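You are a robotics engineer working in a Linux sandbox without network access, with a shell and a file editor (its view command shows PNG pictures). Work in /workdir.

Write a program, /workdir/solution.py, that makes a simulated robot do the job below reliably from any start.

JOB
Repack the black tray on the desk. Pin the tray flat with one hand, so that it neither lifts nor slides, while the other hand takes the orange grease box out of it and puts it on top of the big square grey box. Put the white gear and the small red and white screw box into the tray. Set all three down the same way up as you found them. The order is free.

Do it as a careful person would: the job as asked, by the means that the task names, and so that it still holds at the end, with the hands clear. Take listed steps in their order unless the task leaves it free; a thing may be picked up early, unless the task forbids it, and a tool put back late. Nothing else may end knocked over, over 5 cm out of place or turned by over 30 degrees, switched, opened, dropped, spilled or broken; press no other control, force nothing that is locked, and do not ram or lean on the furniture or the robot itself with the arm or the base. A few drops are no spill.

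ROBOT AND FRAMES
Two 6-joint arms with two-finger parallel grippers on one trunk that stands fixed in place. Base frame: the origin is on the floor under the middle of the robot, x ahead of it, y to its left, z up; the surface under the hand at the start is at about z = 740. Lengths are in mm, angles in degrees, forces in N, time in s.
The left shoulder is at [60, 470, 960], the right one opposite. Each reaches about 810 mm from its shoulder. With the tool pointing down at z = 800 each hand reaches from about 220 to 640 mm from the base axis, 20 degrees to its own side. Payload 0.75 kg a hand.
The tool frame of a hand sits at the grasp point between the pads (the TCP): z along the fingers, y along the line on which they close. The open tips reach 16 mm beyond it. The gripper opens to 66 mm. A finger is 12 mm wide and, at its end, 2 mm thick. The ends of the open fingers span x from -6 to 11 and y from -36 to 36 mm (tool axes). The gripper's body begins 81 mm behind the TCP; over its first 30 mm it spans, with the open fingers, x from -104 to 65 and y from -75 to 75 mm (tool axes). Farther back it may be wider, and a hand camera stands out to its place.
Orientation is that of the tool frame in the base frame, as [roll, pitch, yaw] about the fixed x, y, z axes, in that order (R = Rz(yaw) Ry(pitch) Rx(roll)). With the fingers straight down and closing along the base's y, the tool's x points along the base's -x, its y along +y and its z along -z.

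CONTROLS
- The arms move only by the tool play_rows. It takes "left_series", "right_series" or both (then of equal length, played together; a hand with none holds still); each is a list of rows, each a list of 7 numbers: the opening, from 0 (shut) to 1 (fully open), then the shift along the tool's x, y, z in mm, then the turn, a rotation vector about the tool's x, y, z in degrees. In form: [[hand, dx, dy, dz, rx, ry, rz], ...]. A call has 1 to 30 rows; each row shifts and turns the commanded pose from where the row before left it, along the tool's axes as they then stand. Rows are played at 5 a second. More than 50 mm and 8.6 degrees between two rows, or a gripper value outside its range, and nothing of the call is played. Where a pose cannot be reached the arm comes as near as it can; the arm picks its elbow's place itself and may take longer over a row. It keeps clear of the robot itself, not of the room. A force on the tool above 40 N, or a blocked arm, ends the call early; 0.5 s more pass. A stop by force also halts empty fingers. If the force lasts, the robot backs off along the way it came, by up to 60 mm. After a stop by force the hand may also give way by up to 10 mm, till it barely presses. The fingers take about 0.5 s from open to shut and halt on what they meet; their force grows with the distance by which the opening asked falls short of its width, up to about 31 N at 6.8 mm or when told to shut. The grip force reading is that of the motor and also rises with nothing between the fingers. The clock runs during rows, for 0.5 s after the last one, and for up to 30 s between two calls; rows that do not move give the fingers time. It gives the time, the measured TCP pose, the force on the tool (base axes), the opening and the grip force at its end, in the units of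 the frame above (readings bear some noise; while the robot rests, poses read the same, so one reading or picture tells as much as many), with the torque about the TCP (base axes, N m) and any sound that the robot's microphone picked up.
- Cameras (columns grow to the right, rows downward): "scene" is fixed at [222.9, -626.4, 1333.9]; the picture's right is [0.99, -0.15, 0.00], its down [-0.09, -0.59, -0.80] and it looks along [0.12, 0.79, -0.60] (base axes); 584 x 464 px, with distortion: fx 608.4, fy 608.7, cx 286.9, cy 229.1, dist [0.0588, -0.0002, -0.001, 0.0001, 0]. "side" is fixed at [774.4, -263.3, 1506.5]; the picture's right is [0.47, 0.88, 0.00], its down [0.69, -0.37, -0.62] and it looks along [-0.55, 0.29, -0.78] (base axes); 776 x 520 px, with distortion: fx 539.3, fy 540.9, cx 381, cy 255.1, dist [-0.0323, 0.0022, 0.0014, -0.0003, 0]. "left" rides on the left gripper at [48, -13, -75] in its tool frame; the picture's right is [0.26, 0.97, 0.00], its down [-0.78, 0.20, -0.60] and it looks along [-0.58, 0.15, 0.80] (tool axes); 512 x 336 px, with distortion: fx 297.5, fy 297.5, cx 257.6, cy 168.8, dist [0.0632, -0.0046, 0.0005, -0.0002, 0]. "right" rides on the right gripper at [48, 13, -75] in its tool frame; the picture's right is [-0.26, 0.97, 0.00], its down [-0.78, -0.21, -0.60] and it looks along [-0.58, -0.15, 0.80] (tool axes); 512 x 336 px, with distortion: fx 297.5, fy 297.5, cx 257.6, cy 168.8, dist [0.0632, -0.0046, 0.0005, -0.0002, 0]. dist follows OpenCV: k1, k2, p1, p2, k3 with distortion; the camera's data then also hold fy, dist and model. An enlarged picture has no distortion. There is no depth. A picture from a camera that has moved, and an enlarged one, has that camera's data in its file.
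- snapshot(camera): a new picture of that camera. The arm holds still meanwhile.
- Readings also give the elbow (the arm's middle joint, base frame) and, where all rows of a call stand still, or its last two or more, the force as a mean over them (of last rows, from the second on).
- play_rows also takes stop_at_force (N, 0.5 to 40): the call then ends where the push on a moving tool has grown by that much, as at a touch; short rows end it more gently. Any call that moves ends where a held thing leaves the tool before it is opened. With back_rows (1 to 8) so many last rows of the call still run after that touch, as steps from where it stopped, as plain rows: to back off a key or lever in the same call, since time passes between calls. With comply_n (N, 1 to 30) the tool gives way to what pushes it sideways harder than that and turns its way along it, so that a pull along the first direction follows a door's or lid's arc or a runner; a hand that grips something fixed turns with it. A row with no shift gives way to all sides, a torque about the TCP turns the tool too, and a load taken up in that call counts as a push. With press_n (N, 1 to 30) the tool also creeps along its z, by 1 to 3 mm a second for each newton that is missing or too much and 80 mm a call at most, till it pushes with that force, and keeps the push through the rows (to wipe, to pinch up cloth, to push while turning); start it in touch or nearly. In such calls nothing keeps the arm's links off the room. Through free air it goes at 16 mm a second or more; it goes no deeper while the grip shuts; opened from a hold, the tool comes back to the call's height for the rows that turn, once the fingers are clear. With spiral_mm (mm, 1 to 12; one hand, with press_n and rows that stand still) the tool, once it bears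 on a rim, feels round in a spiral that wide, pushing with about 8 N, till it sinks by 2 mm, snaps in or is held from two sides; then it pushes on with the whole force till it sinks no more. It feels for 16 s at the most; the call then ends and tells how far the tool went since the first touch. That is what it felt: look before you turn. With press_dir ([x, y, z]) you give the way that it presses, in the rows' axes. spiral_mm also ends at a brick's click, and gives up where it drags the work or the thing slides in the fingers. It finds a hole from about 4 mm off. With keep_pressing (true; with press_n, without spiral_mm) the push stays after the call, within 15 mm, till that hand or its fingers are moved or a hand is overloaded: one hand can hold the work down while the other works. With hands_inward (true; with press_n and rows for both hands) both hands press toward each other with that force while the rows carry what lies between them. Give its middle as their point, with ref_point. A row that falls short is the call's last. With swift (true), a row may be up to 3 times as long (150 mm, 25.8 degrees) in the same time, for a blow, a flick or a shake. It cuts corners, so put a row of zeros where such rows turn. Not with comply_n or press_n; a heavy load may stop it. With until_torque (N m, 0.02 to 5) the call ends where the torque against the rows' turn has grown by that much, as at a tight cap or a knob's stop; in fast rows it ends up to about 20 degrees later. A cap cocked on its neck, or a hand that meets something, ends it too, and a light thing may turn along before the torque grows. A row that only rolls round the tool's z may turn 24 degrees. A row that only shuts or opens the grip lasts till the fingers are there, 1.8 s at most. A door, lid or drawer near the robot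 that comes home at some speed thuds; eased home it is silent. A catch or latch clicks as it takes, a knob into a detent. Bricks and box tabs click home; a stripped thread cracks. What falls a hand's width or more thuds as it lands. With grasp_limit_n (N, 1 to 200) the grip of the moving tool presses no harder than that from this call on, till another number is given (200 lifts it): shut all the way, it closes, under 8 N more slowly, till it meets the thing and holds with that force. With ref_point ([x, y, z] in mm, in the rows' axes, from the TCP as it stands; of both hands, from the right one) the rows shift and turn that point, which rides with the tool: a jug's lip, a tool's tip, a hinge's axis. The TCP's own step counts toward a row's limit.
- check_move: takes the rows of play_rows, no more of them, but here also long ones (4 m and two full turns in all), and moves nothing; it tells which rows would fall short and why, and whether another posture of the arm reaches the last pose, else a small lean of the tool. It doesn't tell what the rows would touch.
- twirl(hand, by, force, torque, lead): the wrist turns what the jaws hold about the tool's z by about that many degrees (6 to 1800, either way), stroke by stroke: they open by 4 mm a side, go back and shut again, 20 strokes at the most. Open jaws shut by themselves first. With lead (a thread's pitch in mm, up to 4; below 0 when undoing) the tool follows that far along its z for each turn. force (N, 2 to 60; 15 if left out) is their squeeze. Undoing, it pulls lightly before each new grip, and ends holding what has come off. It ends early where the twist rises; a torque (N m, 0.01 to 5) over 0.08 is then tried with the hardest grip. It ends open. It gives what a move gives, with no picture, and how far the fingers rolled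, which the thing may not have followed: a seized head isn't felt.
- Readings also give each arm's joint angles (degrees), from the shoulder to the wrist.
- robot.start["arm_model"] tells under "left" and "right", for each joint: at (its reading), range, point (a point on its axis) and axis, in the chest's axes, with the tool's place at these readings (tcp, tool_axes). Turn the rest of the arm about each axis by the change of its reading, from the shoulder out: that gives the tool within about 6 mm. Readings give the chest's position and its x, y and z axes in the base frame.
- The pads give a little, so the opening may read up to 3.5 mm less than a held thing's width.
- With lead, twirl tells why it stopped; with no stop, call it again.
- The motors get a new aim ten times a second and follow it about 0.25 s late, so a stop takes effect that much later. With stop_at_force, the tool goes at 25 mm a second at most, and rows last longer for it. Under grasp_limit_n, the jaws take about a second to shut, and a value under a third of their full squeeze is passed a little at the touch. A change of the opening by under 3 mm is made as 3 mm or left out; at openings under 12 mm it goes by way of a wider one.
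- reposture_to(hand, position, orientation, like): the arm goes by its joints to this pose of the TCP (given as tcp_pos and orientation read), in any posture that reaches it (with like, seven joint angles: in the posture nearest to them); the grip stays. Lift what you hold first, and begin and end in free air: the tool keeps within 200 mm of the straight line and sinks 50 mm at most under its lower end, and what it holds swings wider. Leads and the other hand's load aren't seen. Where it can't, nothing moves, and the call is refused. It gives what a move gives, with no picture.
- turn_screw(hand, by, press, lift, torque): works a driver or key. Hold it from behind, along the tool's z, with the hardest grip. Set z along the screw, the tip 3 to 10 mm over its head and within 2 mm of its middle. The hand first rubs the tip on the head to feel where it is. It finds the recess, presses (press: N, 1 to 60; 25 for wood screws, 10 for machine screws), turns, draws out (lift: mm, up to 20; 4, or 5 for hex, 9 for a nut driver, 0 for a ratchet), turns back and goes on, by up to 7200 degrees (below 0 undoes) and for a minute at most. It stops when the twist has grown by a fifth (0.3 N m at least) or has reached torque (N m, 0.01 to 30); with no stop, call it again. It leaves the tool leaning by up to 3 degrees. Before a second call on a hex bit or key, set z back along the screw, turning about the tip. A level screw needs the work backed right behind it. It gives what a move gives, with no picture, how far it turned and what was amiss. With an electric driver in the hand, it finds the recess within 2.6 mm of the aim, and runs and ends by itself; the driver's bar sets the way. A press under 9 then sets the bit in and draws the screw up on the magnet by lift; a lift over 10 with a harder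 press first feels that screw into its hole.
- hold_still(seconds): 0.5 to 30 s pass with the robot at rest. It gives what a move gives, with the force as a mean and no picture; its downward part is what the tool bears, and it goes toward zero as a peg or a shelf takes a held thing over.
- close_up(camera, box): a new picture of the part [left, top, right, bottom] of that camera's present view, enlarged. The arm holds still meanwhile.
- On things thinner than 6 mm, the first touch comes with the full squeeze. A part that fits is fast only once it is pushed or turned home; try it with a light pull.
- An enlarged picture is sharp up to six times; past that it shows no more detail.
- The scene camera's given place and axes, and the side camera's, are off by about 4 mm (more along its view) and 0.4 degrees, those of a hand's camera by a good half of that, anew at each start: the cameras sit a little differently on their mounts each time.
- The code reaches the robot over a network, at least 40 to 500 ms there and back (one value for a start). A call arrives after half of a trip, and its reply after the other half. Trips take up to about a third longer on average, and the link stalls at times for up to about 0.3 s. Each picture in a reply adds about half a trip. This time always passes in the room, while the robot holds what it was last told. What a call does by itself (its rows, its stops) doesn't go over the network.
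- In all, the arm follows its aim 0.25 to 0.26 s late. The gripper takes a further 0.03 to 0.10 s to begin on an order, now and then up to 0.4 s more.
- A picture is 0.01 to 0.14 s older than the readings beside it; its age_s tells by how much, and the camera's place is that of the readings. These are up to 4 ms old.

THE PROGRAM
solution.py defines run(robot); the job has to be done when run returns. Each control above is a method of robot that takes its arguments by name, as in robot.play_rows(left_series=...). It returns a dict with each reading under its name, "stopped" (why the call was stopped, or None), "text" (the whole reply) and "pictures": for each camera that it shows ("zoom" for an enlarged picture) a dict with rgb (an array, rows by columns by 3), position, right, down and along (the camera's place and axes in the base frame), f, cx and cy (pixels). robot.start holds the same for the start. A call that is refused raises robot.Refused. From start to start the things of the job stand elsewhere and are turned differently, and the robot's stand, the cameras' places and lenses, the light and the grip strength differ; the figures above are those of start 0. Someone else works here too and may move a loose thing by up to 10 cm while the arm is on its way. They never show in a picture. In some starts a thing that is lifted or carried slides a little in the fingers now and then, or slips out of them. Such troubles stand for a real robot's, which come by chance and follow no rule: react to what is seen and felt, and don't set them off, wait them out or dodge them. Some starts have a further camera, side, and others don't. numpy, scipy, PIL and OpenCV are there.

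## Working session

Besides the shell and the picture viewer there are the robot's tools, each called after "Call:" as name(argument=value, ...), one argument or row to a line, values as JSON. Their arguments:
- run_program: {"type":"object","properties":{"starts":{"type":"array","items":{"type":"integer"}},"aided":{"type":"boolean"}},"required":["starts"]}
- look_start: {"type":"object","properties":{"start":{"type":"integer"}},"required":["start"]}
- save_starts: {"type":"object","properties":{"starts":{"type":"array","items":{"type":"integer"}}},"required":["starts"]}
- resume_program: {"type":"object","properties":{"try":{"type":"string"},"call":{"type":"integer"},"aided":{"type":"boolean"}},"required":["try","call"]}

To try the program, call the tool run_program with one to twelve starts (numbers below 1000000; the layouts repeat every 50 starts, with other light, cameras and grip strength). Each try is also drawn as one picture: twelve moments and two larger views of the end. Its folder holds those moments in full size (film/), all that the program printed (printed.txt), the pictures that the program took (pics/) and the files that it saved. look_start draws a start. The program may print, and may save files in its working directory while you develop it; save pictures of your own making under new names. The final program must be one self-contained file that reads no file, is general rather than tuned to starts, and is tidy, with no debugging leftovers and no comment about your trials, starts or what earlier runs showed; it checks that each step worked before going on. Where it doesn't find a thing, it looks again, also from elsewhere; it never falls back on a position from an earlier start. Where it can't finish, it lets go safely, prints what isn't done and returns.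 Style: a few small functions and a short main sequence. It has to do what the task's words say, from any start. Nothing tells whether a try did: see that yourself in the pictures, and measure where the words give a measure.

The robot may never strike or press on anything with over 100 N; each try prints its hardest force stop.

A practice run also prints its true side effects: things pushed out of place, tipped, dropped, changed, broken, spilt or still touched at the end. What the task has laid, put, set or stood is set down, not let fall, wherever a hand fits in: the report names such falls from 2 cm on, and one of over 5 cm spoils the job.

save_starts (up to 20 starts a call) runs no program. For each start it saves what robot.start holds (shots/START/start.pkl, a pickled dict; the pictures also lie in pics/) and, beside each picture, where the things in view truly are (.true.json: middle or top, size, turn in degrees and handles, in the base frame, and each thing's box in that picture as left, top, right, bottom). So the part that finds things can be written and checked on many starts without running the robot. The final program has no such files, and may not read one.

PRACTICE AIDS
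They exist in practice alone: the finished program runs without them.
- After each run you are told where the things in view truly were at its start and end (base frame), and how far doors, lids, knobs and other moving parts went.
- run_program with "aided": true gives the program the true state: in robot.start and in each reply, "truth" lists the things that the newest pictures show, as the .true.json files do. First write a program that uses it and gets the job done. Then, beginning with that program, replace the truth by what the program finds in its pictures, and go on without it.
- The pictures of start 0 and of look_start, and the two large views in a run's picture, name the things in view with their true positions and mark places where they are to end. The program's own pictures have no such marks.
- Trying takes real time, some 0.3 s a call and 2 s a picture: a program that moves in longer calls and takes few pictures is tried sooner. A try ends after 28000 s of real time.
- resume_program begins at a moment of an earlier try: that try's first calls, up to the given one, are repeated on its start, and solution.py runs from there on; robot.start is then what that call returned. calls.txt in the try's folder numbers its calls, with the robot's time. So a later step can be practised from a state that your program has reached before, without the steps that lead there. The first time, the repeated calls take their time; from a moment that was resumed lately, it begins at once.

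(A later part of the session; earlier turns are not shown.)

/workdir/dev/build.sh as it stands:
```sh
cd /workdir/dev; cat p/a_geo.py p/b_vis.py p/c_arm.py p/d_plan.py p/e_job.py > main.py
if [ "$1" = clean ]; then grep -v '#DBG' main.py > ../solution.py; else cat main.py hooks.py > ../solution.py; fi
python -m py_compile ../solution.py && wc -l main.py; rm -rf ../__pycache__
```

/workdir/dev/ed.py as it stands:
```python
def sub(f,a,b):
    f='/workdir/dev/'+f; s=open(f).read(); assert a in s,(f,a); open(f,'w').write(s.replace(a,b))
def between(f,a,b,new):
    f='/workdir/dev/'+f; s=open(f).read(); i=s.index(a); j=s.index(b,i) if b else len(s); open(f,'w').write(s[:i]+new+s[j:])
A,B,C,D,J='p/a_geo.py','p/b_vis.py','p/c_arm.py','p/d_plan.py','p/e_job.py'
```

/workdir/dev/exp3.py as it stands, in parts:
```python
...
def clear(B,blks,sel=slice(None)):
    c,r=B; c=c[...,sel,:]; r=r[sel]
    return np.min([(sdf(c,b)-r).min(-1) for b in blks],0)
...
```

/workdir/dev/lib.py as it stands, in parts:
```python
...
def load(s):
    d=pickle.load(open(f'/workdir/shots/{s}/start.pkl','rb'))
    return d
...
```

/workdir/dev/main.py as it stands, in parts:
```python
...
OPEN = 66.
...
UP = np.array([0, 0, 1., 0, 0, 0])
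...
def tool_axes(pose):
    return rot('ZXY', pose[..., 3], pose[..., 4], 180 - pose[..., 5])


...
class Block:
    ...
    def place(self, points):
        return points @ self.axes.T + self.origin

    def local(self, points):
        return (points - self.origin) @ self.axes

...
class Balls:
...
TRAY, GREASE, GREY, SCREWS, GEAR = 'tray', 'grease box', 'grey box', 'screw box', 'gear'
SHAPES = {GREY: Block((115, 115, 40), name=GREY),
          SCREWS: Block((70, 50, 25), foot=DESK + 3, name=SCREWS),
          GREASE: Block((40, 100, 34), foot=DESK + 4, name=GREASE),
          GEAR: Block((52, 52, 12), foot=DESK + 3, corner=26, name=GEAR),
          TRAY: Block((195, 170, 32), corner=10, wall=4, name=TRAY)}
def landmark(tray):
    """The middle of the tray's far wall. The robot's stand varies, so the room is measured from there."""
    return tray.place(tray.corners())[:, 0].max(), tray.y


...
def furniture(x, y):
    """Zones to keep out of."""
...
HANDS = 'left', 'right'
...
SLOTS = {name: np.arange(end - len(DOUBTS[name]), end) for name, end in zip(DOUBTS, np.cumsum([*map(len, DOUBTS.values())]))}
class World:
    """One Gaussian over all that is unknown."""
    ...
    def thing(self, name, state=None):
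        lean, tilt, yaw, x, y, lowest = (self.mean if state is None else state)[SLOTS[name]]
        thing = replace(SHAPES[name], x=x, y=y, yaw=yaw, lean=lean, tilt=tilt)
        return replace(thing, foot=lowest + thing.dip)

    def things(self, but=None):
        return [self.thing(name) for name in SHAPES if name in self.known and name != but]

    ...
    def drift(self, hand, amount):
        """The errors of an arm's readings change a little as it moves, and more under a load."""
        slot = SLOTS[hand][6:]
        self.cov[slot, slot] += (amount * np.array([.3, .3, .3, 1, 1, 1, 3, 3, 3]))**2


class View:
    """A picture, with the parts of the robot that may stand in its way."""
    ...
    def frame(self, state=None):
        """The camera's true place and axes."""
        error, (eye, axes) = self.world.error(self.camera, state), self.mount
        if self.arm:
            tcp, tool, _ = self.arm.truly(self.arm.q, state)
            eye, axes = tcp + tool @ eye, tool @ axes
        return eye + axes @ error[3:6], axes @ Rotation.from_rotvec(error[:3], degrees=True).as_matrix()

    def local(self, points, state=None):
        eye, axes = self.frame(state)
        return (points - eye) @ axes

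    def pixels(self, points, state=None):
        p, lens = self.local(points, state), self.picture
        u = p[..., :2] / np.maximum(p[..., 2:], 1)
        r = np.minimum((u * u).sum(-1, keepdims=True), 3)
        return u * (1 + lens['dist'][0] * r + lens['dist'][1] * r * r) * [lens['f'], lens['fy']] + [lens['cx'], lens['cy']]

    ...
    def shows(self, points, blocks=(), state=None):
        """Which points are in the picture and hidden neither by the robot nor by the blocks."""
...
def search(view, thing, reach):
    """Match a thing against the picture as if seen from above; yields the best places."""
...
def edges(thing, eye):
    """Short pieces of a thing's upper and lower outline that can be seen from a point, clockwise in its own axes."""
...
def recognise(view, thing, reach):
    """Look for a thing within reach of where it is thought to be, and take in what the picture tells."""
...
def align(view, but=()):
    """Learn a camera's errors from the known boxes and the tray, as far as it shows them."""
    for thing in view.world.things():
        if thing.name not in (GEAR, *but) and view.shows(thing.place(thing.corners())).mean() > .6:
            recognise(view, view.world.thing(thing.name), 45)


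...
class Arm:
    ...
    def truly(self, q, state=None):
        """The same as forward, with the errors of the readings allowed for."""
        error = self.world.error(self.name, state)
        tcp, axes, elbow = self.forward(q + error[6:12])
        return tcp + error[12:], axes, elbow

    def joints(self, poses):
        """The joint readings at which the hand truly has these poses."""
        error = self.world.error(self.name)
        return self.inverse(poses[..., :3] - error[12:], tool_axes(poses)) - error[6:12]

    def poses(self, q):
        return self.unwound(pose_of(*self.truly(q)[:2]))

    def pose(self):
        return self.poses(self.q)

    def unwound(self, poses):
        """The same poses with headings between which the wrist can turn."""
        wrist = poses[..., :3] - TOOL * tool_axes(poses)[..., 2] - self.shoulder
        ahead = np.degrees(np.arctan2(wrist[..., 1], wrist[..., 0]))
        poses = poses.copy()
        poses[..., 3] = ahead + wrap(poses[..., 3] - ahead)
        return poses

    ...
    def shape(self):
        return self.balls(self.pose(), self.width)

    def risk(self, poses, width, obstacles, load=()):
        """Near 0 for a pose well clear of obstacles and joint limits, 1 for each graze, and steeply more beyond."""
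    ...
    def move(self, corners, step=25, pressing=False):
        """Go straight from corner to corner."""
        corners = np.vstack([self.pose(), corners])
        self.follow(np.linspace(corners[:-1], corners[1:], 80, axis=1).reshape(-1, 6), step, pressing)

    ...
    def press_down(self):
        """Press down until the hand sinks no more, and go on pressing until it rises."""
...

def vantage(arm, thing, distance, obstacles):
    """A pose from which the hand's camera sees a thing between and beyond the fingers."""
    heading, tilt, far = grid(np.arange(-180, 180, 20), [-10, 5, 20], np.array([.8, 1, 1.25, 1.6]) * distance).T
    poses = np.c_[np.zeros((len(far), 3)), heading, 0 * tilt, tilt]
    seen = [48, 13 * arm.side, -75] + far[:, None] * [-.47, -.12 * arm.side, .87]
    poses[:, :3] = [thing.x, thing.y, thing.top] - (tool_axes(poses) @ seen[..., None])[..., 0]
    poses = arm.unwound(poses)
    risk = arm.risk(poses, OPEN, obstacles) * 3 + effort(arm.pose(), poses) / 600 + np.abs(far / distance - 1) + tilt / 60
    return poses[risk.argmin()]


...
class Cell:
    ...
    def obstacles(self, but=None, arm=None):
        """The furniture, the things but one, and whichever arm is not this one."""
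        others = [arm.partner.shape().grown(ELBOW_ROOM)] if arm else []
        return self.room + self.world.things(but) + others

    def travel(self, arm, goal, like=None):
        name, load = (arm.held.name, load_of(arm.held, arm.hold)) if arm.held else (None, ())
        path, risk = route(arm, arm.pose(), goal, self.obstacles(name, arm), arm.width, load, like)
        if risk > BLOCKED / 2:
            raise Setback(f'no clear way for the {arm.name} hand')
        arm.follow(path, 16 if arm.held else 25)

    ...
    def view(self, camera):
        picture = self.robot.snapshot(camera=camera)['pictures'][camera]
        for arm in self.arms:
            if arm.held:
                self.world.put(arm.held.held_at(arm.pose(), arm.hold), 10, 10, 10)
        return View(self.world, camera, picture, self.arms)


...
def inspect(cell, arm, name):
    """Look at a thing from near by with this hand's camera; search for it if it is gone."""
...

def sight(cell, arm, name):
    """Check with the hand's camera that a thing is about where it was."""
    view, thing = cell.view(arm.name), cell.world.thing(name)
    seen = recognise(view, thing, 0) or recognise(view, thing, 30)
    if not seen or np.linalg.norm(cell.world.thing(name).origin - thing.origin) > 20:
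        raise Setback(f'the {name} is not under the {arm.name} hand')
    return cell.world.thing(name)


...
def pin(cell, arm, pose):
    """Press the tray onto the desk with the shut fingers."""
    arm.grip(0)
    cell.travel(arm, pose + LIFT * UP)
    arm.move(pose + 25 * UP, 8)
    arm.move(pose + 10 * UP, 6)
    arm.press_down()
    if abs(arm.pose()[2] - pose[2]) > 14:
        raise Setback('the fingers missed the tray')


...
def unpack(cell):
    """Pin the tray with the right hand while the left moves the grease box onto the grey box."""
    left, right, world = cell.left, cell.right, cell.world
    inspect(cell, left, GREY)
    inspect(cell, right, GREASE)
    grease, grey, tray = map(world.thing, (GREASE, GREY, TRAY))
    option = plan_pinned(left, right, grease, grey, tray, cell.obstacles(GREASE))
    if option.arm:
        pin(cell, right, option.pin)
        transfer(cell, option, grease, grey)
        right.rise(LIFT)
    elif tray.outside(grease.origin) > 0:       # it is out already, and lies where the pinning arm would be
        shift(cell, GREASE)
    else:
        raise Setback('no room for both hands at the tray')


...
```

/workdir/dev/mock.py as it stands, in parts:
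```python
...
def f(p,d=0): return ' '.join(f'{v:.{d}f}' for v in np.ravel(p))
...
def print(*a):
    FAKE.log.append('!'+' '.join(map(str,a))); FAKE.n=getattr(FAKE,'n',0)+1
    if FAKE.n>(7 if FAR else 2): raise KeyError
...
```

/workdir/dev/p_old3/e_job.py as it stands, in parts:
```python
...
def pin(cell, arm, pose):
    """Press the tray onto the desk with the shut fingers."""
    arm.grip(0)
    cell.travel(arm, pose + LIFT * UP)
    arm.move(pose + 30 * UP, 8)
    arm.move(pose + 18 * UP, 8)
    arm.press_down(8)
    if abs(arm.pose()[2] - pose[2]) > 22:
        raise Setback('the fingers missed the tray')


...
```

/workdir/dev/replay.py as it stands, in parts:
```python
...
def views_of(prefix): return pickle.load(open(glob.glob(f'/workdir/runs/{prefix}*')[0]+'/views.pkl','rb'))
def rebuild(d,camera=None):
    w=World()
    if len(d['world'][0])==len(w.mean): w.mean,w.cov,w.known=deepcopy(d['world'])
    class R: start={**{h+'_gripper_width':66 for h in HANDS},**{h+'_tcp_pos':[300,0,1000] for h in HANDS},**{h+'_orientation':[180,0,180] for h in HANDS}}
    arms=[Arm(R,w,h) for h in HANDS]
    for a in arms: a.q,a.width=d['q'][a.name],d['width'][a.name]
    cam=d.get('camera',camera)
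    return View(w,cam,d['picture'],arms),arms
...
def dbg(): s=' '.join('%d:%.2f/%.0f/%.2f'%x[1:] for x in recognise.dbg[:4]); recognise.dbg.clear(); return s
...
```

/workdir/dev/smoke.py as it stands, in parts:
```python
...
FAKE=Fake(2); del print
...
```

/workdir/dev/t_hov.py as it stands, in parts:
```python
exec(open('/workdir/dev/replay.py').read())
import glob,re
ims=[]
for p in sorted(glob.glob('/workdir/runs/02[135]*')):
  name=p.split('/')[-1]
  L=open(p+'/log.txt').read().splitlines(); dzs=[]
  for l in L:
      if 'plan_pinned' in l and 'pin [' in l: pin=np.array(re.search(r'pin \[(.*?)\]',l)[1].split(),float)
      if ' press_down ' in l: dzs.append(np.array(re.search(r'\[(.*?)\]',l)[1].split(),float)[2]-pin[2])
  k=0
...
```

```bash
cd /workdir/dev; cat mock.py; cat smoke.py
```

```text
"""Kinematic stand-in for the robot: dead bands, crude contacts, truth instead of pictures."""
import sys,time,traceback,os
exec(open('/workdir/dev/main.py').read())
import lib
from multiprocessing import Pool
cv2.setNumThreads(1)
TN={TRAY:'tool tray',GREASE:'grease box',GREY:'hotend box',SCREWS:'screw box',GEAR:'printed gear'}
def f(p,d=0): return ' '.join(f'{v:.{d}f}' for v in np.ravel(p))
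FAR=os.environ.get('FAR')
class Fake:
    class Refused(Exception): pass
    def __init__(s,n,shift=None):
        s.start=lib.load(n); tr=lib.truth(n); s.t=0; s.calls=0; s.pics=0; s.log=[]; s.w=World(); s.worst={}
        s.T={m:replace(SHAPES[m],x=tr[k]['centre'][0],y=tr[k]['centre'][1],yaw=tr[k]['yaw'],name=m) for m,k in TN.items()}
        o=lib.off(n); s.room=furniture(625+o[0],117+o[1])
        if os.environ.get('SEED'):
            g=np.random.default_rng(n+100*int(os.environ['SEED'])); s.moved=''
            for m in (GREASE,SCREWS,GEAR):
                for _ in range(999):
                    a,r=g.uniform(0,6.3),g.uniform(40,400 if FAR else 100); t=s.T[m]; t=replace(t,x=g.uniform(300,440)+o[0],y=g.uniform(30,260)+o[1],foot=740) if FAR=='2' and m==GREASE else t; r*=(FAR!='2'); t=replace(t,x=t.x+r*np.cos(a),y=t.y+r*np.sin(a),yaw=t.yaw+g.uniform(-8,8)*(20 if FAR else 1)); c=t.place(t.corners())
                    if m==GREASE and not FAR: ok=s.T[TRAY].outside(c).max()<-8
                    else: ok=c[:,0].min()>270+o[0] and all(u.outside(c).min()>12 for u in s.T.values() if u.name!=m) and all(z.outside(c).min()>12 for z in s.room[2:]) and (FAR or c[:,0].max()<470+o[0])
                    if ok: s.T[m]=t; s.moved+=f'({t.x:.0f},{t.y:.0f})'; break
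            s.log.append(s.moved)
        s.A={h:Arm(s,s.w,h) for h in('left','right')}; s.cmd={h:a.forward(a.q)[:2] for h,a in s.A.items()}; s.held={}; s.floor={}
    def reply(s):
        r={'stopped':None,'text':'','time_s':s.t}
        for h,a in s.A.items():
            p,R,_=a.forward(a.q); r[h+'_tcp_pos']=p; r[h+'_orientation']=Rotation.from_matrix(R).as_euler('xyz',degrees=True); r[h+'_gripper_width']=a.width; r[h+'_grip_force']=0; r[h+'_ft_force']=[0,0,0]
        return r
    def support(s,t):
        z=740
        for o in s.T.values():
            if o is not t and o.outside(np.array([t.x,t.y,0]))<0: z=max(z,o.seat) if o.foot<t.foot+10 and o.name!=t.name else z
        return max(z,743)
    def play_rows(s,left_series=None,right_series=None,press_n=None,**k):
        h='left' if left_series else 'right'; a=s.A[h]; rows=np.array(left_series or right_series); s.calls+=1; s.t+=len(rows)/5+.7
        assert len(rows)<=30 and np.linalg.norm(rows[:,1:4],axis=1).max()<=50 and np.linalg.norm(rows[:,4:],axis=1).max()<=8.6 and 0<=rows[0,0]<=1
        for r in rows:
            p,R=s.cmd[h]; p=p+R@r[1:4]; R=R@Rotation.from_rotvec(r[4:],degrees=True).as_matrix()
            if press_n: p=p-[0,0,min(max(a.pose()[2]-784,0),6)]
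            s.cmd[h]=p,R; qc=a.inverse(p,R); a.q=np.clip(a.q,qc-DEAD_BAND,qc+DEAD_BAND); w=r[0]*66; P=a.pose()
            if h in s.held:
                n,t0,P0=s.held[h]; d=P[3]-P0[3]; c=P[:3]+rot('Z',d)@(t0.place(np.zeros(3))-P0[:3]); t=s.T[n]=replace(t0,x=c[0],y=c[1],foot=c[2],yaw=t0.yaw+d)
                z=s.support(t)
                if t.foot<z: P[2]+=z-t.foot; a.q=a.joints(P); t=s.T[n]=replace(t,foot=z)
                if w>a.width: s.log.append(f'{h[0]}:{n[:5]} fall {t.foot-z:.0f}'); s.T[n]=replace(t,foot=z); del s.held[h]
            if h not in s.held:
                tip=P[:3]+10*tool_axes(P)[:,2]; near=[n for n in GRIPS if s.T[n].distance(tip)<0 and w<GRIPS[n][0]]
                a.width=w
                if near: s.held[h]=(near[0],replace(s.T[near[0]]),P); a.width=GRIPS[near[0]][0]-2
            B=a.shape(); o=s.A['left' if h=='right' else 'right'].shape()
            for name,ob in [('arm',o)]*(s.calls>2)+[(f'room{i}',b) for i,b in enumerate(s.room) if i>0 and s.calls>2]:
                g=ob.distance(B.centres)-B.radii; s.worst[name]=min(s.worst.get(name,(99,)),(g.min(),f'{h[0]}#{g.argmin()}@{f(P)}'))
        s.qmin=getattr(s,'qmin',{}); s.qmin[h]=min(s.qmin.get(h,999),a.q[2])
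        return s.reply()
    def snapshot(s,camera):
        s.pics+=1; pic=dict(s.start['pictures'][camera])
        if camera in s.A:
            a=s.A[camera]; p,R,_=a.forward(a.q); p0=np.array(s.start[camera+'_tcp_pos']); M=R@Rotation.from_euler('xyz',s.start[camera+'_orientation'],degrees=True).as_matrix().T
            pic['position']=p+M@(pic['position']-p0)
            for k in('right','down','along'): pic[k]=M@pic[k]
        return {'pictures':{camera:pic},'truth':s.reply().get('truth')}
def recognise(view,thing,reach):
    t=FAKE.T[thing.name]; top=t.place(t.corners()[1::2])
    seen=view.shows(top,[o for o in FAKE.T.values() if o is not t]).mean()
    ok=np.hypot(t.x-thing.x,t.y-thing.y)<max(reach*1.4,10) and seen>(.6 if reach>60 else .4) and (abs(t.foot-thing.foot)<10 or reach>0)
    if view.camera in('scene','side') and FAKE.calls==0: ok=True
    if ok: view.world.put(replace(t,yaw=thing.yaw+wrap(t.yaw-thing.yaw,SYMMETRY[t.name])),1)
    elif reach and view.camera in HANDS and not any(a.held for a in CELL.arms): FAKE.log.append(f'NO {view.camera} {thing.name} {seen:.2f}')
    return ok
_transfer=transfer
def transfer(cell,option,*a,**k):
    FAKE.log.append(f'| {option.arm.name[0]} {option.risk:.1f} [{f(option.grasp[3:])}]>{option.landing[3]:.0f}'+(f'@{f(option.landing[:2])}' if option.arm.name=='right' else '')+(f' pin[{f(option.pin[:2]-[FAKE.T[TRAY].x,FAKE.T[TRAY].y])} {f(option.pin[3:])}]' if getattr(option,'pin',None) is not None else ''))
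    return _transfer(cell,option,*a,**k)
def print(*a):
    FAKE.log.append('!'+' '.join(map(str,a))); FAKE.n=getattr(FAKE,'n',0)+1
    if FAKE.n>(7 if FAR else 2): raise KeyError
_ci=Cell.__init__
def ci(s,r):
    global CELL; CELL=s; _ci(s,r)
Cell.__init__=ci
def one(n):
    global FAKE
    FAKE=Fake(n); t0=time.time()
    try: run(FAKE)
    except Setback as e: FAKE.log.append('!!! '+str(e))
    except KeyError: pass
    except Exception: FAKE.log.append(traceback.format_exc())
    T=FAKE.T; ok=all(T[TARGETS[m]].outside(T[m].place(T[m].corners()*.8)).max()<0 for m in TARGETS)
    return f"{n:2d} {'ok ' if ok else 'BAD'} "+' '.join(l for l in FAKE.log if not l.endswith('fall 0'))+f" | {FAKE.t:.0f}s {FAKE.calls}c {FAKE.pics}p cpu{time.time()-t0:.0f} e{f(list(FAKE.qmin.values()))} "+' '.join(f'{k}:{v[0]:.0f}({v[1]})' for k,v in FAKE.worst.items() if v[0]<6)
if __name__=='__main__':
    for m in Pool(2).imap(one,[int(a) for a in sys.argv[1:]] or range(50)): sys.stdout.write(m+'\n')
"""Run the hooked build against the mock robot with truth-based recognition, to catch slips in the hooks."""
import os,sys,re
os.makedirs('/tmp/smoke',exist_ok=True); sys.path.insert(0,'/workdir/dev'); os.chdir('/tmp/smoke')
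src=open('/workdir/dev/mock.py').read().split("if __name__")[0]; exec(src)
FAKE=Fake(2); del print
_r=Fake.reply
def reply(s):
    r=_r(s); r['truth']=[dict(name=TN[m],centre=[t.x,t.y,t.foot+10],yaw=t.yaw,foot_top_z=[t.foot,t.top]) for m,t in s.T.items()]; return r
Fake.reply=reply
exec(open('/workdir/dev/hooks.py').read()); run(FAKE)
s=open('log.txt').read(); sys.stdout.write('smoke: '+(s[s.index('Traceback'):][-900:] if 'Traceback' in s else f'ok {len(s.splitlines())} lines')+'\n')
```

```bash
cd /workdir/dev; export OMP_NUM_THREADS=1 OPENBLAS_NUM_THREADS=1; cat > t_two.py <<'EOF'
exec(open('/workdir/dev/replay.py').read())
import re
def sim(v,w,pose):
    a=v.arm; a.q=a.joints(pose); hid=a.shape(); v.hiding=Balls(v.local(hid.centres),hid.radii+1.5); st=w.mean; info=np.linalg.inv(w.cov)
    for name in (GREASE,TRAY):
        t=w.thing(name); pcs=edges(t,v.frame()[0]); pts=t.place(pcs); seen=v.shows(pts.mean(1),w.things(but=name))
        if seen.mean()<.4: continue
        s,e=np.moveaxis(v.pixels(pts),1,0); n=(e-s)[:,::-1]*[1,-1]/np.linalg.norm(e-s,axis=1,keepdims=True)
        mid=lambda st: v.pixels(w.thing(name,st).place(pcs.mean(1)),st); now=mid(st); J=np.zeros((len(pcs),len(st)))
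        for k in np.r_[SLOTS['right'],SLOTS[name]]: J[:,k]=((mid(st+.02*(np.arange(len(st))==k))-now)*n).sum(1)/.02
        info+=J.T*(seen*.7/1./(10 if name==TRAY else 3))@J
    w.cov=np.linalg.inv(info)
for p in sorted(glob.glob('/workdir/runs/02[35]*'))[::2]:
  name=p.split('/')[-1]
  d=next(d for d in views_of(name) if d.get('tag')=='hover'); first=[x for x in views_of(name) if x.get('camera')=='right' and x['thing']['name']==GREASE][0]
  v,arms=rebuild(d,'right'); w=v.world; a=v.arm; qpin=a.q.copy(); cov0=w.cov.copy(); P1=a.poses(first['q']['right'])
  def rel(st):
      t=w.thing(TRAY,st); tcp,ax,_=a.truly(qpin,st); return t.local(tcp+16*ax[:,2])
  G=np.array([(rel(w.mean+.02*e)-rel(w.mean))/.02 for e in np.eye(len(w.mean))]).T
  sig=lambda: np.sqrt(np.diag(G@w.cov@G.T))
  print(name,'pin',a.poses(qpin)[3:].round(),'first',P1[3:].round(),sig())
  g=w.thing(GREASE); out=[]
  for h in range(-120,121,30):
    for tilt in (-10,20,35):
      for far in (170,240):
        P=np.array([0,0,0,h,0,tilt],float); P[:3]=[g.x,g.y,g.top]-tool_axes(P)@([48,13,-75]+far*np.array([-.47,-.12,.87])); P=a.unwound(P)
        if a.risk(P[None],OPEN,w.things()+furniture(*landmark(w.thing(TRAY))))[0]<1:
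            w.cov=cov0.copy(); sim(v,w,P); w.drift('right',.15); out.append((np.linalg.norm(sig()),h,tilt,far,sig()))
  for o in sorted(out,key=lambda o:o[0])[:3]+[max(out,key=lambda o:o[0])]: print('    ',o[1:])
EOF
python t_two.py
```

```text
023_start206 pin [203. -41. -31.] first [65. -5. 17.] [4.5 4.  4.5]
     (90, 35, 170, array([3.5, 2.5, 2.4]))
     (90, 35, 240, array([3.7, 2.8, 2.5]))
     (60, 35, 170, array([3.6, 3. , 2.9]))
     (60, 20, 240, array([4.2, 3.7, 4.1]))
023_start210 pin [ 46. -26.  57.] first [56.  2. 17.] [3.9 5.3 4.8]
     (30, 35, 170, array([3. , 3. , 2.8]))
     (30, 35, 240, array([3.1, 3.1, 2.7]))
     (0, 35, 240, array([2.6, 3.6, 3.2]))
     (60, 20, 240, array([3.8, 5. , 4.8]))
023_start216 pin [-81.  42. -31.] first [60. -2. 17.] [5.8 5.2 3.5]
     (60, 35, 170, array([3. , 2.8, 2.5]))
     (90, 35, 170, array([3.1, 2.7, 2.8]))
     (90, 35, 240, array([3.5, 3.1, 3.1]))
     (60, 20, 240, array([4.7, 4. , 3.3]))
023_start224 pin [15. 25. 56.] first [60.  1. 19.] [3.7 5.2 4.7]
     (30, 35, 170, array([2.6, 3. , 2.9]))
     (30, 35, 240, array([2.8, 3.1, 2.9]))
     (90, 35, 170, array([2.7, 3.7, 3.1]))
     (60, 20, 240, array([3.6, 4.9, 4.6]))
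023_start230 pin [37. -0. 60.] first [ 17.   1. -16.] [3.5 3.8 4.2]
     (0, 35, 240, array([2.3, 2.8, 2.6]))
     (30, 35, 240, array([2.9, 2.4, 2.5]))
     (30, 35, 170, array([2.8, 2.4, 2.6]))
     (60, 20, 240, array([3.4, 3.8, 4.2]))
023_start245 pin [159. -49. -41.] first [61. -0. 18.] [3.9 5.1 4.6]
     (30, 35, 170, array([2.4, 2.6, 2.9]))
     (0, 35, 240, array([2., 3., 3.]))
     (30, 35, 240, array([2.6, 2.8, 2.8]))
     (60, 20, 240, array([3.8, 5. , 4.5]))
025_start322 pin [ 46. -26.  56.] first [61. -3. 19.] [4.2 5.3 5.1]
     (30, 35, 170, array([3. , 3. , 3.1]))
     (30, 35, 240, array([3.3, 3.1, 3. ]))
     (90, 35, 170, array([3. , 3.6, 2.9]))
     (60, 20, 240, array([4. , 4.9, 4.7]))
025_start335 pin [ 57. -26.  57.] first [64. -3. 21.] [4.1 5.4 5.4]
     (30, 35, 170, array([3.2, 3.1, 3.4]))
     (90, 35, 170, array([3.3, 3.5, 3.1]))
     (30, 35, 240, array([3.4, 3.2, 3.2]))
     (60, 20, 240, array([4.1, 4.9, 5.1]))
```

```bash
cd /workdir/dev; export OMP_NUM_THREADS=1 OPENBLAS_NUM_THREADS=1; python - <<'EOF'
s=open('t_two.py').read()
s=s.replace("for h in range(-120,121,30):","for h in P1[3].round()+np.array([-40,-20,0,20,40]):").replace("(-10,20,35)","(20,35,45)").replace("(170,240)","(200,)")
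s=s.replace("  for o in sorted(out,key=lambda o:o[0])[:3]+[max(out,key=lambda o:o[0])]: print('    ',o[1:])","  print('    ',' '.join(f'{o[1]-P1[3]:.0f}/{o[2]}:{o[0]:.1f}' for o in out))").replace("sig())\n  g=","sig(),'%.1f'%np.linalg.norm(sig()))\n  g=")
open('t_two2.py','w').write(s)
EOF
python t_two2.py
```

```text
023_start206 pin [203. -41. -31.] first [65. -5. 17.] [4.5 4.  4.5] 7.5
     -40/20:6.4 -40/35:5.7 -40/45:5.0 -20/20:7.0 -20/35:6.2 -20/45:5.0 -0/20:6.6 -0/35:5.3 -0/45:4.7 20/20:6.3 20/35:5.1 40/35:5.4 40/45:4.9
023_start210 pin [ 46. -26.  57.] first [56.  2. 17.] [3.9 5.3 4.8] 8.2
     -40/20:6.1 -40/35:5.0 -40/45:4.6 -20/20:6.5 -20/35:5.2 -20/45:4.5 -0/20:7.4 -0/35:6.2 20/20:7.3 20/35:6.1 40/20:6.5 40/35:5.7 40/45:5.2
023_start216 pin [-81.  42. -31.] first [60. -2. 17.] [5.8 5.2 3.5] 8.5
     -40/20:6.1 -40/35:5.9 -40/45:5.6 -20/20:6.7 -20/35:6.7 -20/45:5.9 -0/20:6.3 -0/35:5.2 -0/45:5.2 20/20:6.4 20/35:5.2 20/45:5.1 40/20:6.2 40/35:5.1 40/45:4.9
023_start224 pin [15. 25. 56.] first [60.  1. 19.] [3.7 5.2 4.7] 7.9
     -40/35:4.9 -40/45:4.5 -20/35:5.2 -20/45:4.6 -0/20:7.3 -0/35:6.2 -0/45:5.7 20/35:5.9 40/35:5.5 40/45:5.0
023_start230 pin [37. -0. 60.] first [ 17.   1. -16.] [3.5 3.8 4.2] 6.6
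     -0/20:5.2 -0/35:4.3 -0/45:3.8 20/20:5.7 20/35:4.6 20/45:3.8 40/20:6.6 40/35:5.7
023_start245 pin [159. -49. -41.] first [61. -0. 18.] [3.9 5.1 4.6] 7.9
     -40/20:5.5 -40/35:4.4 -40/45:4.2 -20/20:6.4 -20/35:5.0 -20/45:4.4 0/20:7.3 0/35:6.2 0/45:5.1 20/20:6.6 20/35:5.6 20/45:5.0 40/35:5.2 40/45:4.8
025_start322 pin [ 46. -26.  56.] first [61. -3. 19.] [4.2 5.3 5.1] 8.4
     -40/20:6.5 -40/35:5.2 -40/45:4.6 -20/20:7.3 -20/35:5.7 -20/45:4.6 -0/20:7.6 -0/35:6.4 -0/45:4.9 20/20:6.9 20/35:5.6 20/45:5.0 40/35:5.6 40/45:5.2
025_start335 pin [ 57. -26.  57.] first [64. -3. 21.] [4.1 5.4 5.4] 8.7
     -40/20:6.7 -40/35:5.5 -40/45:4.9 -20/20:7.8 -20/35:6.2 -20/45:4.8 0/20:7.6 0/35:6.4 0/45:5.0 20/20:7.0 20/35:5.8 40/35:5.9 40/45:5.4
```

Call:
save_starts(
  starts=[206,208,210,214,216,221,224,226,230,243,245,246,322,329,335,197,177,155,168,182],
)

```text
shots/206: start.pkl, pics/000_scene.true.json, pics/000_right.true.json, pics/000_left.true.json, pics/000_side.true.json
shots/208: start.pkl, pics/000_scene.true.json, pics/000_right.true.json, pics/000_left.true.json, pics/000_side.true.json
shots/210: start.pkl, pics/000_scene.true.json, pics/000_right.true.json, pics/000_left.true.json, pics/000_side.true.json
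shots/214: start.pkl, pics/000_scene.true.json, pics/000_right.true.json, pics/000_left.true.json, pics/000_side.true.json
shots/216: start.pkl, pics/000_scene.true.json, pics/000_right.true.json, pics/000_left.true.json, pics/000_side.true.json
shots/221: start.pkl, pics/000_scene.true.json, pics/000_right.true.json, pics/000_left.true.json, pics/000_side.true.json
shots/224: start.pkl, pics/000_scene.true.json, pics/000_right.true.json, pics/000_left.true.json, pics/000_side.true.json
shots/226: start.pkl, pics/000_scene.true.json, pics/000_right.true.json, pics/000_left.true.json, pics/000_side.true.json
shots/230: start.pkl, pics/000_scene.true.json, pics/000_right.true.json, pics/000_left.true.json, pics/000_side.true.json
shots/243: start.pkl, pics/000_scene.true.json, pics/000_right.true.json, pics/000_left.true.json, pics/000_side.true.json
shots/245: start.pkl, pics/000_scene.true.json, pics/000_right.true.json, pics/000_left.true.json, pics/000_side.true.json
shots/246: start.pkl, pics/000_scene.true.json, pics/000_right.true.json, pics/000_left.true.json, pics/000_side.true.json
shots/322: start.pkl, pics/000_scene.true.json, pics/000_right.true.json, pics/000_left.true.json, pics/000_side.true.json
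shots/329: start.pkl, pics/000_scene.true.json, pics/000_right.true.json, pics/000_left.true.json, pics/000_side.true.json
shots/335: start.pkl, pics/000_scene.true.json, pics/000_right.true.json, pics/000_left.true.json, pics/000_side.true.json
shots/197: start.pkl, pics/000_scene.true.json, pics/000_right.true.json, pics/000_left.true.json, pics/000_side.true.json
shots/177: start.pkl, pics/000_scene.true.json, pics/000_right.true.json, pics/000_left.true.json, pics/000_side.true.json
shots/155: start.pkl, pics/000_scene.true.json, pics/000_right.true.json, pics/000_left.true.json, pics/000_side.true.json
shots/168: start.pkl, pics/000_scene.true.json, pics/000_right.true.json, pics/000_left.true.json, pics/000_side.true.json
shots/182: start.pkl, pics/000_scene.true.json, pics/000_right.true.json, pics/000_left.true.json, pics/000_side.true.json
```

```bash
cd /workdir/dev; cat lib.py | head -30; ls ../runs/025_start329 ../runs/025_start329/pics | head -30
```

```text
import pickle, json, glob, os, numpy as np
def load(s):
    d=pickle.load(open(f'/workdir/shots/{s}/start.pkl','rb'))
    return d
def truth(s):
    T={}
    for f in sorted(glob.glob(f'/workdir/shots/{s}/pics/*.true.json')):
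        for t in json.load(open(f))['things']:
            n=t['name']
            if 'top' in t: n+='_top'
            T.setdefault(n,t)
    return T
import cv2
def proj(c,P):
    P=np.asarray(P,float)-c['position']
    z=P@c['along']; x=P@c['right']/z; y=P@c['down']/z
    d=c.get('dist')
    if d is not None:
        r=x*x+y*y; k=1+d[0]*r+d[1]*r*r
        x,y=x*k+2*d[2]*x*y+d[3]*(r+2*x*x), y*k+d[2]*(r+2*y*y)+2*d[3]*x*y
    return np.stack([c['cx']+c['f']*x,c['cy']+c.get('fy',c['f'])*y],-1)
def off(s):
    return np.array(truth(s)['printer door']['centre'])-[475,410,1046]
def line(im,c,a,b,col,k=1):
    P=np.linspace(a,b,12)
    if ((P-c['position'])@c['along']).min()<20: return
    u=(proj(c,P)+0.5)*k-0.5
    if np.abs(u).max()>5000: return
    cv2.polylines(im,[(u*16).astype(np.int32)],False,col,1,cv2.LINE_AA,4)
def box(im,c,lo,hi,col,k=1,R=np.eye(3),t=0):
../runs/025_start329:
calls.txt
film
film.png
log.txt
pics
printed.txt
see01.jpg
see02.jpg
see03.jpg
see04.jpg
see05.jpg
see06.jpg
see07.jpg
see08.jpg
see09.jpg
see10.jpg
see100.jpg
see101.jpg
see102.jpg
see103.jpg
see104.jpg
see105.jpg
see106.jpg
see107.jpg
see108.jpg
see109.jpg
see11.jpg
see110.jpg
see111.jpg
```

```bash
cd /workdir/dev; export OMP_NUM_THREADS=1 OPENBLAS_NUM_THREADS=1; cat > t_st.py <<'EOF'
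exec(open('/workdir/dev/replay.py').read())
import re,lib
from multiprocessing import Pool
def one(p):
    name=p.split('/')[-1]; n=int(name.split('start')[1]); V=views_of(name)
    L=open(p+'/log.txt').read().splitlines()
    pin=np.array(re.search(r'pin \[(.*?)\]',next(l for l in L if 'plan_pinned' in l and 'pin [' in l))[1].split(),float)
    dz=np.array(re.search(r'\[(.*?)\]',next(l for l in L if ' press_down ' in l))[1].split(),float)[2]-pin[2]
    k=next(i for i,d in enumerate(V) if d.get('tag')=='hover'); hov=V[k]; res=[]; info=''
    for use in (0,1):
        w=World(); done=False; ql=None
        class R: start=lib.load(n)
        for d in V[:k]:
            if d['camera'] in HANDS and not done:
                done=True; arms=[Arm(R,w,h) for h in HANDS]
                if use:
                  for h in HANDS:
                    v=View(w,h,R.start['pictures'][h],arms); recognise.dbg.clear(); align(v)
                    if h=='right': info=' '.join('%d:%.2f'%x[1:3] for x in recognise.dbg[:8])
                for h in HANDS: w.drift(h,.15); w.drift(h,.15); w.drift(h,.15)
            v0,arms=rebuild(d)
            for a in arms: a.world=w
            v=View(w,d['camera'],d['picture'],arms); t=d['thing']; nm=t['name']
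            recognise(v,w.thing(nm) if nm in w.known and d['reach']<300 else replace(SHAPES[nm],x=420,y=60),d['reach'])
        _,arms=rebuild(hov,'right'); a=arms[1]; a.world=w; t=w.thing(TRAY)
        def rel(st):
            t=w.thing(TRAY,st); tcp,ax,_=a.truly(a.q,st); return tcp+16*ax[:,2]-t.origin
        G=np.array([(rel(w.mean+.02*e)-rel(w.mean))/.02 for e in np.eye(len(w.mean))]).T
        res.append((rel(w.mean),np.sqrt(np.diag(G@w.cov@G.T))))
    return f'{name} dz {dz:5.1f} -> {dz+res[1][0][2]-res[0][0][2]:5.1f}  shift {res[1][0]-res[0][0]} sig {res[0][1]} {res[1][1]} {info}'
ps=[p for p in sorted(glob.glob('/workdir/runs/02[135]*')) if glob.glob('/workdir/shots/'+p.split('start')[1])]
for m in Pool(2).imap(one,ps): print(m)
EOF
time python t_st.py
```

```text
021_start155 dz  -4.6 ->  -1.3  shift [0.8 0.9 3.3] sig [4.7 4.3 4.7] [4.7 4.3 4.7] 
021_start168 dz  -3.9 ->  -3.9  shift [0. 0. 0.] sig [3.9 4.2 3.2] [3.9 4.2 3.2] 
021_start177 dz  -6.7 ->  -6.7  shift [0. 0. 0.] sig [5.1 4.  3.9] [5.1 4.  3.9] 
021_start182 dz  -3.9 ->  -3.4  shift [ 0.7 -1.   0.5] sig [3.7 4.4 3.3] [3.7 4.4 3.4] 
021_start197 dz   0.4 ->   0.9  shift [-3.3  3.8  0.5] sig [4.8 4.6 3.8] [4.9 4.8 3.9] 
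023_start206 dz  -3.5 ->  -5.0  shift [ 0.1 -1.1 -1.5] sig [4.1 4.5 4.5] [4.  4.5 4.4] 
023_start208 dz   1.9 ->   3.0  shift [-3.6  5.4  1.1] sig [5.6 4.  5.1] [5.6 4.1 5.2] 
023_start210 dz  -0.1 ->  -0.3  shift [-0.3 -0.2 -0.2] sig [5.4 4.  4.8] [5.3 3.9 4.8] 
023_start214 dz  -2.7 ->  -3.2  shift [ 1.8  0.2 -0.5] sig [5.1 3.7 3.9] [4.9 3.6 3.9] 
023_start216 dz  -3.2 ->  -3.2  shift [0. 0. 0.] sig [5.1 5.6 3.3] [5.1 5.6 3.3] 
023_start221 dz   2.5 ->   2.7  shift [-1.3  0.6  0.2] sig [5.6 3.9 4.1] [5.6 3.9 4.1] 
023_start224 dz   4.2 ->   7.1  shift [-9.5  4.7  2.9] sig [5.3 3.8 4.6] [5.4 3.9 4.8] 
023_start226 dz  10.0 ->  10.0  shift [0. 0. 0.] sig [5.3 4.3 4.7] [5.3 4.3 4.7] 
023_start230 dz  -1.3 ->  -1.1  shift [0.9 2.  0.2] sig [3.6 3.4 3.9] [3.4 3.2 3.7] 0:0.58 1:0.29 2:0.42 3:0.34 0:0.67 1:0.75 2:0.66 3:0.73
023_start243 dz   1.9 ->   2.2  shift [ 1.6 -1.   0.3] sig [5.5 4.3 4.9] [5.4 4.2 4.9] 
023_start245 dz   0.8 ->   2.6  shift [-2.9  3.   1.8] sig [5.1 4.1 4.5] [5.  4.1 4.5] 
023_start246 dz  -1.7 ->  -3.7  shift [-0.9 -1.4 -2. ] sig [3.8 3.1 3.9] [3.8 3.1 3.8] 
025_start322 dz  -5.5 ->  -5.4  shift [-0.   0.1  0.1] sig [5.6 4.4 5. ] [5.6 4.4 5. ] 
025_start329 dz  15.5 ->  15.3  shift [-0.2 -0.1 -0.2] sig [5.8 4.2 5.1] [5.7 4.2 5.1] 
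025_start335 dz   7.8 ->   7.0  shift [-1.  -0.5 -0.8] sig [5.6 4.3 5.3] [5.5 4.2 5.3] 
real	2m37.624s
user	4m34.620s
sys	0m21.873s
```

```bash
cd /workdir/dev; export OMP_NUM_THREADS=1 OPENBLAS_NUM_THREADS=1; cp -r p p_old6; python - <<'EOF'
from ed import *
sub(D,'''def vantage(arm, thing, distance, obstacles):''','''def vantage(arm, thing, distance, obstacles, tilts=(-10, 5, 20)):''')
sub(D,'''np.arange(-180, 180, 20), [-10, 5, 20], np.array''','''np.arange(-180, 180, 20), tilts, np.array''')
sub(J,'''def sight(cell, arm, name):''','''def glance(cell, arm, name):
    """Look at a thing with the hand slanted, to learn how the readings of its wrist err."""
    cell.travel(arm, vantage(arm, cell.world.thing(name), 200, cell.obstacles(arm=arm), tilts=[35]))
    align(cell.view(arm.name))


def sight(cell, arm, name):''')
sub(J,'''    inspect(cell, right, GREASE)
''','''    inspect(cell, right, GREASE)
    glance(cell, right, GREASE)
''')
sub(J,'''    arm.move(pose + 25 * UP, 8)
    arm.move(pose + 10 * UP, 6)
    arm.press_down()
    if abs(arm.pose()[2] - pose[2]) > 14:''','''    arm.move(pose + 30 * UP, 8)
    arm.move(pose + 16 * UP, 6)
    arm.press_down()
    if not -14 < arm.pose()[2] - pose[2] < 24:''')
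EOF
sh build.sh; python smoke.py; cp mock.py mock_g.py; python - <<'EOF'
s=open('/workdir/dev/mock_g.py').read()
s=s.replace("def print(*a):","""_glance=glance
def glance(cell,arm,name):
    p0=arm.pose(); _glance(cell,arm,name); p=arm.pose(); t=cell.world.thing(name)
    FAKE.log.append(f'G [{f(p0[3:])}] [{f(p)}] d{np.linalg.norm(p[:3]-t.origin):.0f} r{arm.risk(p[None],OPEN,cell.obstacles(arm=arm))[0]:.2f} e{arm.q[2]:.0f}'); raise KeyError
def print(*a):""")
open('/workdir/dev/mock_g.py','w').write(s)
EOF
python mock_g.py | cut -c1-150
```

```text
1172 main.py
smoke: ok 119 lines
 0 BAD G [40 0 20] [437 -17 833 20 -0 35] d130 r0.01 e82 | 17s 6c 4p cpu0 e106 73 
 1 BAD G [60 -0 20] [473 -21 833 60 -0 35] d130 r0.02 e80 | 20s 6c 4p cpu0 e83 59 
 2 BAD G [60 0 20] [453 -36 833 80 0 35] d130 r0.01 e82 | 18s 6c 4p cpu0 e107 73 
 3 BAD G [60 -0 20] [453 -36 833 80 0 35] d130 r0.01 e82 | 17s 6c 4p cpu0 e107 73 
 4 BAD G [60 0 20] [473 29 833 60 0 35] d130 r0.02 e67 | 17s 6c 4p cpu0 e119 57 
 5 BAD G [40 0 20] [437 -17 833 20 0 35] d130 r0.01 e82 | 17s 6c 4p cpu0 e109 73 
 6 BAD G [60 0 20] [453 -36 833 80 0 35] d130 r0.01 e82 | 19s 6c 4p cpu0 e93 73 
 7 BAD G [60 0 20] [453 -36 833 80 -0 35] d130 r0.01 e82 | 19s 6c 4p cpu0 e93 73 
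 8 BAD G [60 0 20] [453 -36 833 80 0 35] d130 r0.01 e82 | 17s 6c 4p cpu0 e119 73 
 9 BAD G [40 0 20] [437 -17 833 20 0 35] d130 r0.01 e82 | 18s 6c 4p cpu0 e95 73 
10 BAD G [60 0 20] [453 -36 833 80 0 35] d130 r0.01 e82 | 17s 6c 4p cpu0 e119 73 
11 BAD G [60 0 20] [453 -36 833 80 0 35] d130 r0.01 e82 | 17s 6c 4p cpu0 e106 73 
12 BAD G [60 0 20] [473 -21 833 60 -0 35] d130 r0.02 e80 | 18s 6c 4p cpu0 e111 59 
13 BAD G [60 -0 20] [429 25 886 60 0 35] d247 r0.01 e76 | 19s 6c 4p cpu0 e76 38 
14 BAD G [60 0 20] [453 -36 833 80 0 35] d130 r0.01 e82 | 18s 6c 4p cpu0 e96 73 
15 BAD G [60 0 20] [453 -36 833 80 0 35] d130 r0.01 e82 | 17s 6c 4p cpu0 e119 73 
16 BAD G [60 0 20] [453 -36 833 80 0 35] d130 r0.01 e82 | 19s 6c 4p cpu0 e97 73 
17 BAD G [60 -0 20] [473 -21 833 60 -0 35] d130 r0.02 e80 | 17s 6c 4p cpu0 e108 59 
18 BAD G [40 0 20] [437 -17 833 20 -0 35] d130 r0.01 e82 | 19s 6c 4p cpu0 e86 73 
19 BAD G [60 0 20] [453 -36 833 80 0 35] d130 r0.01 e82 | 17s 6c 4p cpu0 e108 73 
20 BAD G [60 0 20] [401 53 833 40 0 35] d130 r0.01 e74 | 18s 6c 4p cpu0 e102 70 
21 BAD G [60 -0 20] [401 53 833 40 -0 35] d130 r0.01 e74 | 17s 6c 4p cpu0 e119 70 
22 BAD G [60 0 20] [453 -36 833 80 0 35] d130 r0.01 e82 | 16s 6c 4p cpu0 e119 73 
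23 BAD G [60 0 20] [453 -36 833 80 0 35] d130 r0.01 e82 | 17s 6c 4p cpu0 e108 73 
24 BAD G [60 0 20] [401 53 833 40 -0 35] d130 r0.01 e74 | 18s 6c 4p cpu0 e103 70 
25 BAD G [40 0 20] [437 -17 833 20 0 35] d130 r0.01 e82 | 19s 6c 4p cpu0 e80 73 
26 BAD NO left grease box 0.33 G [60 0 20] [453 -36 833 80 0 35] d130 r0.01 e82 | 17s 6c 4p cpu0 e119 73 
27 BAD G [60 0 20] [464 21 833 60 0 35] d130 r0.01 e71 | 17s 6c 4p cpu0 e104 63 
28 BAD G [60 0 20] [427 -35 833 80 0 35] d130 r0.01 e88 | 16s 6c 4p cpu0 e119 78 
29 BAD G [60 -0 20] [401 53 833 40 -0 35] d130 r0.01 e74 | 17s 6c 4p cpu0 e119 70 
30 BAD G [60 0 20] [432 -28 833 80 0 35] d130 r0.01 e85 | 17s 6c 4p cpu0 e107 75 
31 BAD G [60 0 20] [401 53 833 40 -0 35] d130 r0.01 e74 | 17s 6c 4p cpu0 e119 70 
32 BAD G [40 0 20] [437 -17 833 20 -0 35] d130 r0.01 e82 | 18s 6c 4p cpu0 e98 73 
33 BAD G [60 -0 20] [384 60 833 40 -0 35] d130 r0.01 e75 | 17s 6c 4p cpu0 e109 58 
34 BAD G [40 0 20] [437 -17 833 20 0 35] d130 r0.01 e82 | 20s 6c 4p cpu0 e73 73 
35 BAD G [60 0 20] [453 -36 833 80 0 35] d130 r0.01 e82 | 17s 6c 4p cpu0 e116 73 
36 BAD G [60 -0 20] [473 -21 833 60 -0 35] d130 r0.02 e80 | 19s 6c 4p cpu0 e90 59 
37 BAD G [60 -0 20] [473 -21 833 60 0 35] d130 r0.02 e80 | 20s 6c 4p cpu0 e75 59 
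38 BAD G [60 -0 20] [401 53 833 40 -0 35] d130 r0.02 e74 | 17s 6c 4p cpu0 e97 70 
39 BAD G [60 0 20] [405 68 855 60 0 35] d178 r0.01 e70 | 16s 6c 4p cpu0 e117 60 
40 BAD G [60 0 20] [473 -21 833 60 0 35] d130 r0.02 e80 | 17s 6c 4p cpu0 e113 59 
41 BAD G [60 -0 20] [473 -21 833 60 -0 35] d130 r0.02 e80 | 18s 6c 4p cpu0 e111 59 
42 BAD G [60 0 20] [453 -36 833 80 0 35] d130 r0.01 e82 | 18s 6c 4p cpu0 e89 73 
43 BAD G [60 0 20] [453 -36 833 80 0 35] d130 r0.01 e82 | 17s 6c 4p cpu0 e113 73 
44 BAD G [60 0 20] [444 -29 833 80 0 35] d130 r0.01 e83 | 17s 6c 4p cpu0 e108 73 
45 BAD G [60 0 20] [453 -36 833 80 0 35] d130 r0.01 e82 | 16s 6c 4p cpu0 e119 73 
46 BAD G [60 0 20] [453 -36 833 80 0 35] d130 r0.01 e82 | 17s 6c 4p cpu0 e111 73 
47 BAD G [60 0 20] [525 -20 833 60 -0 35] d130 r0.03 e66 | 19s 6c 4p cpu0 e85 57 
48 BAD G [60 0 20] [453 -36 833 80 -0 35] d130 r0.01 e82 | 18s 6c 4p cpu0 e97 73 
49 BAD G [60 -0 20] [453 -36 833 80 0 35] d130 r0.01 e82 | 18s 6c 4p cpu0 e106 73 
```

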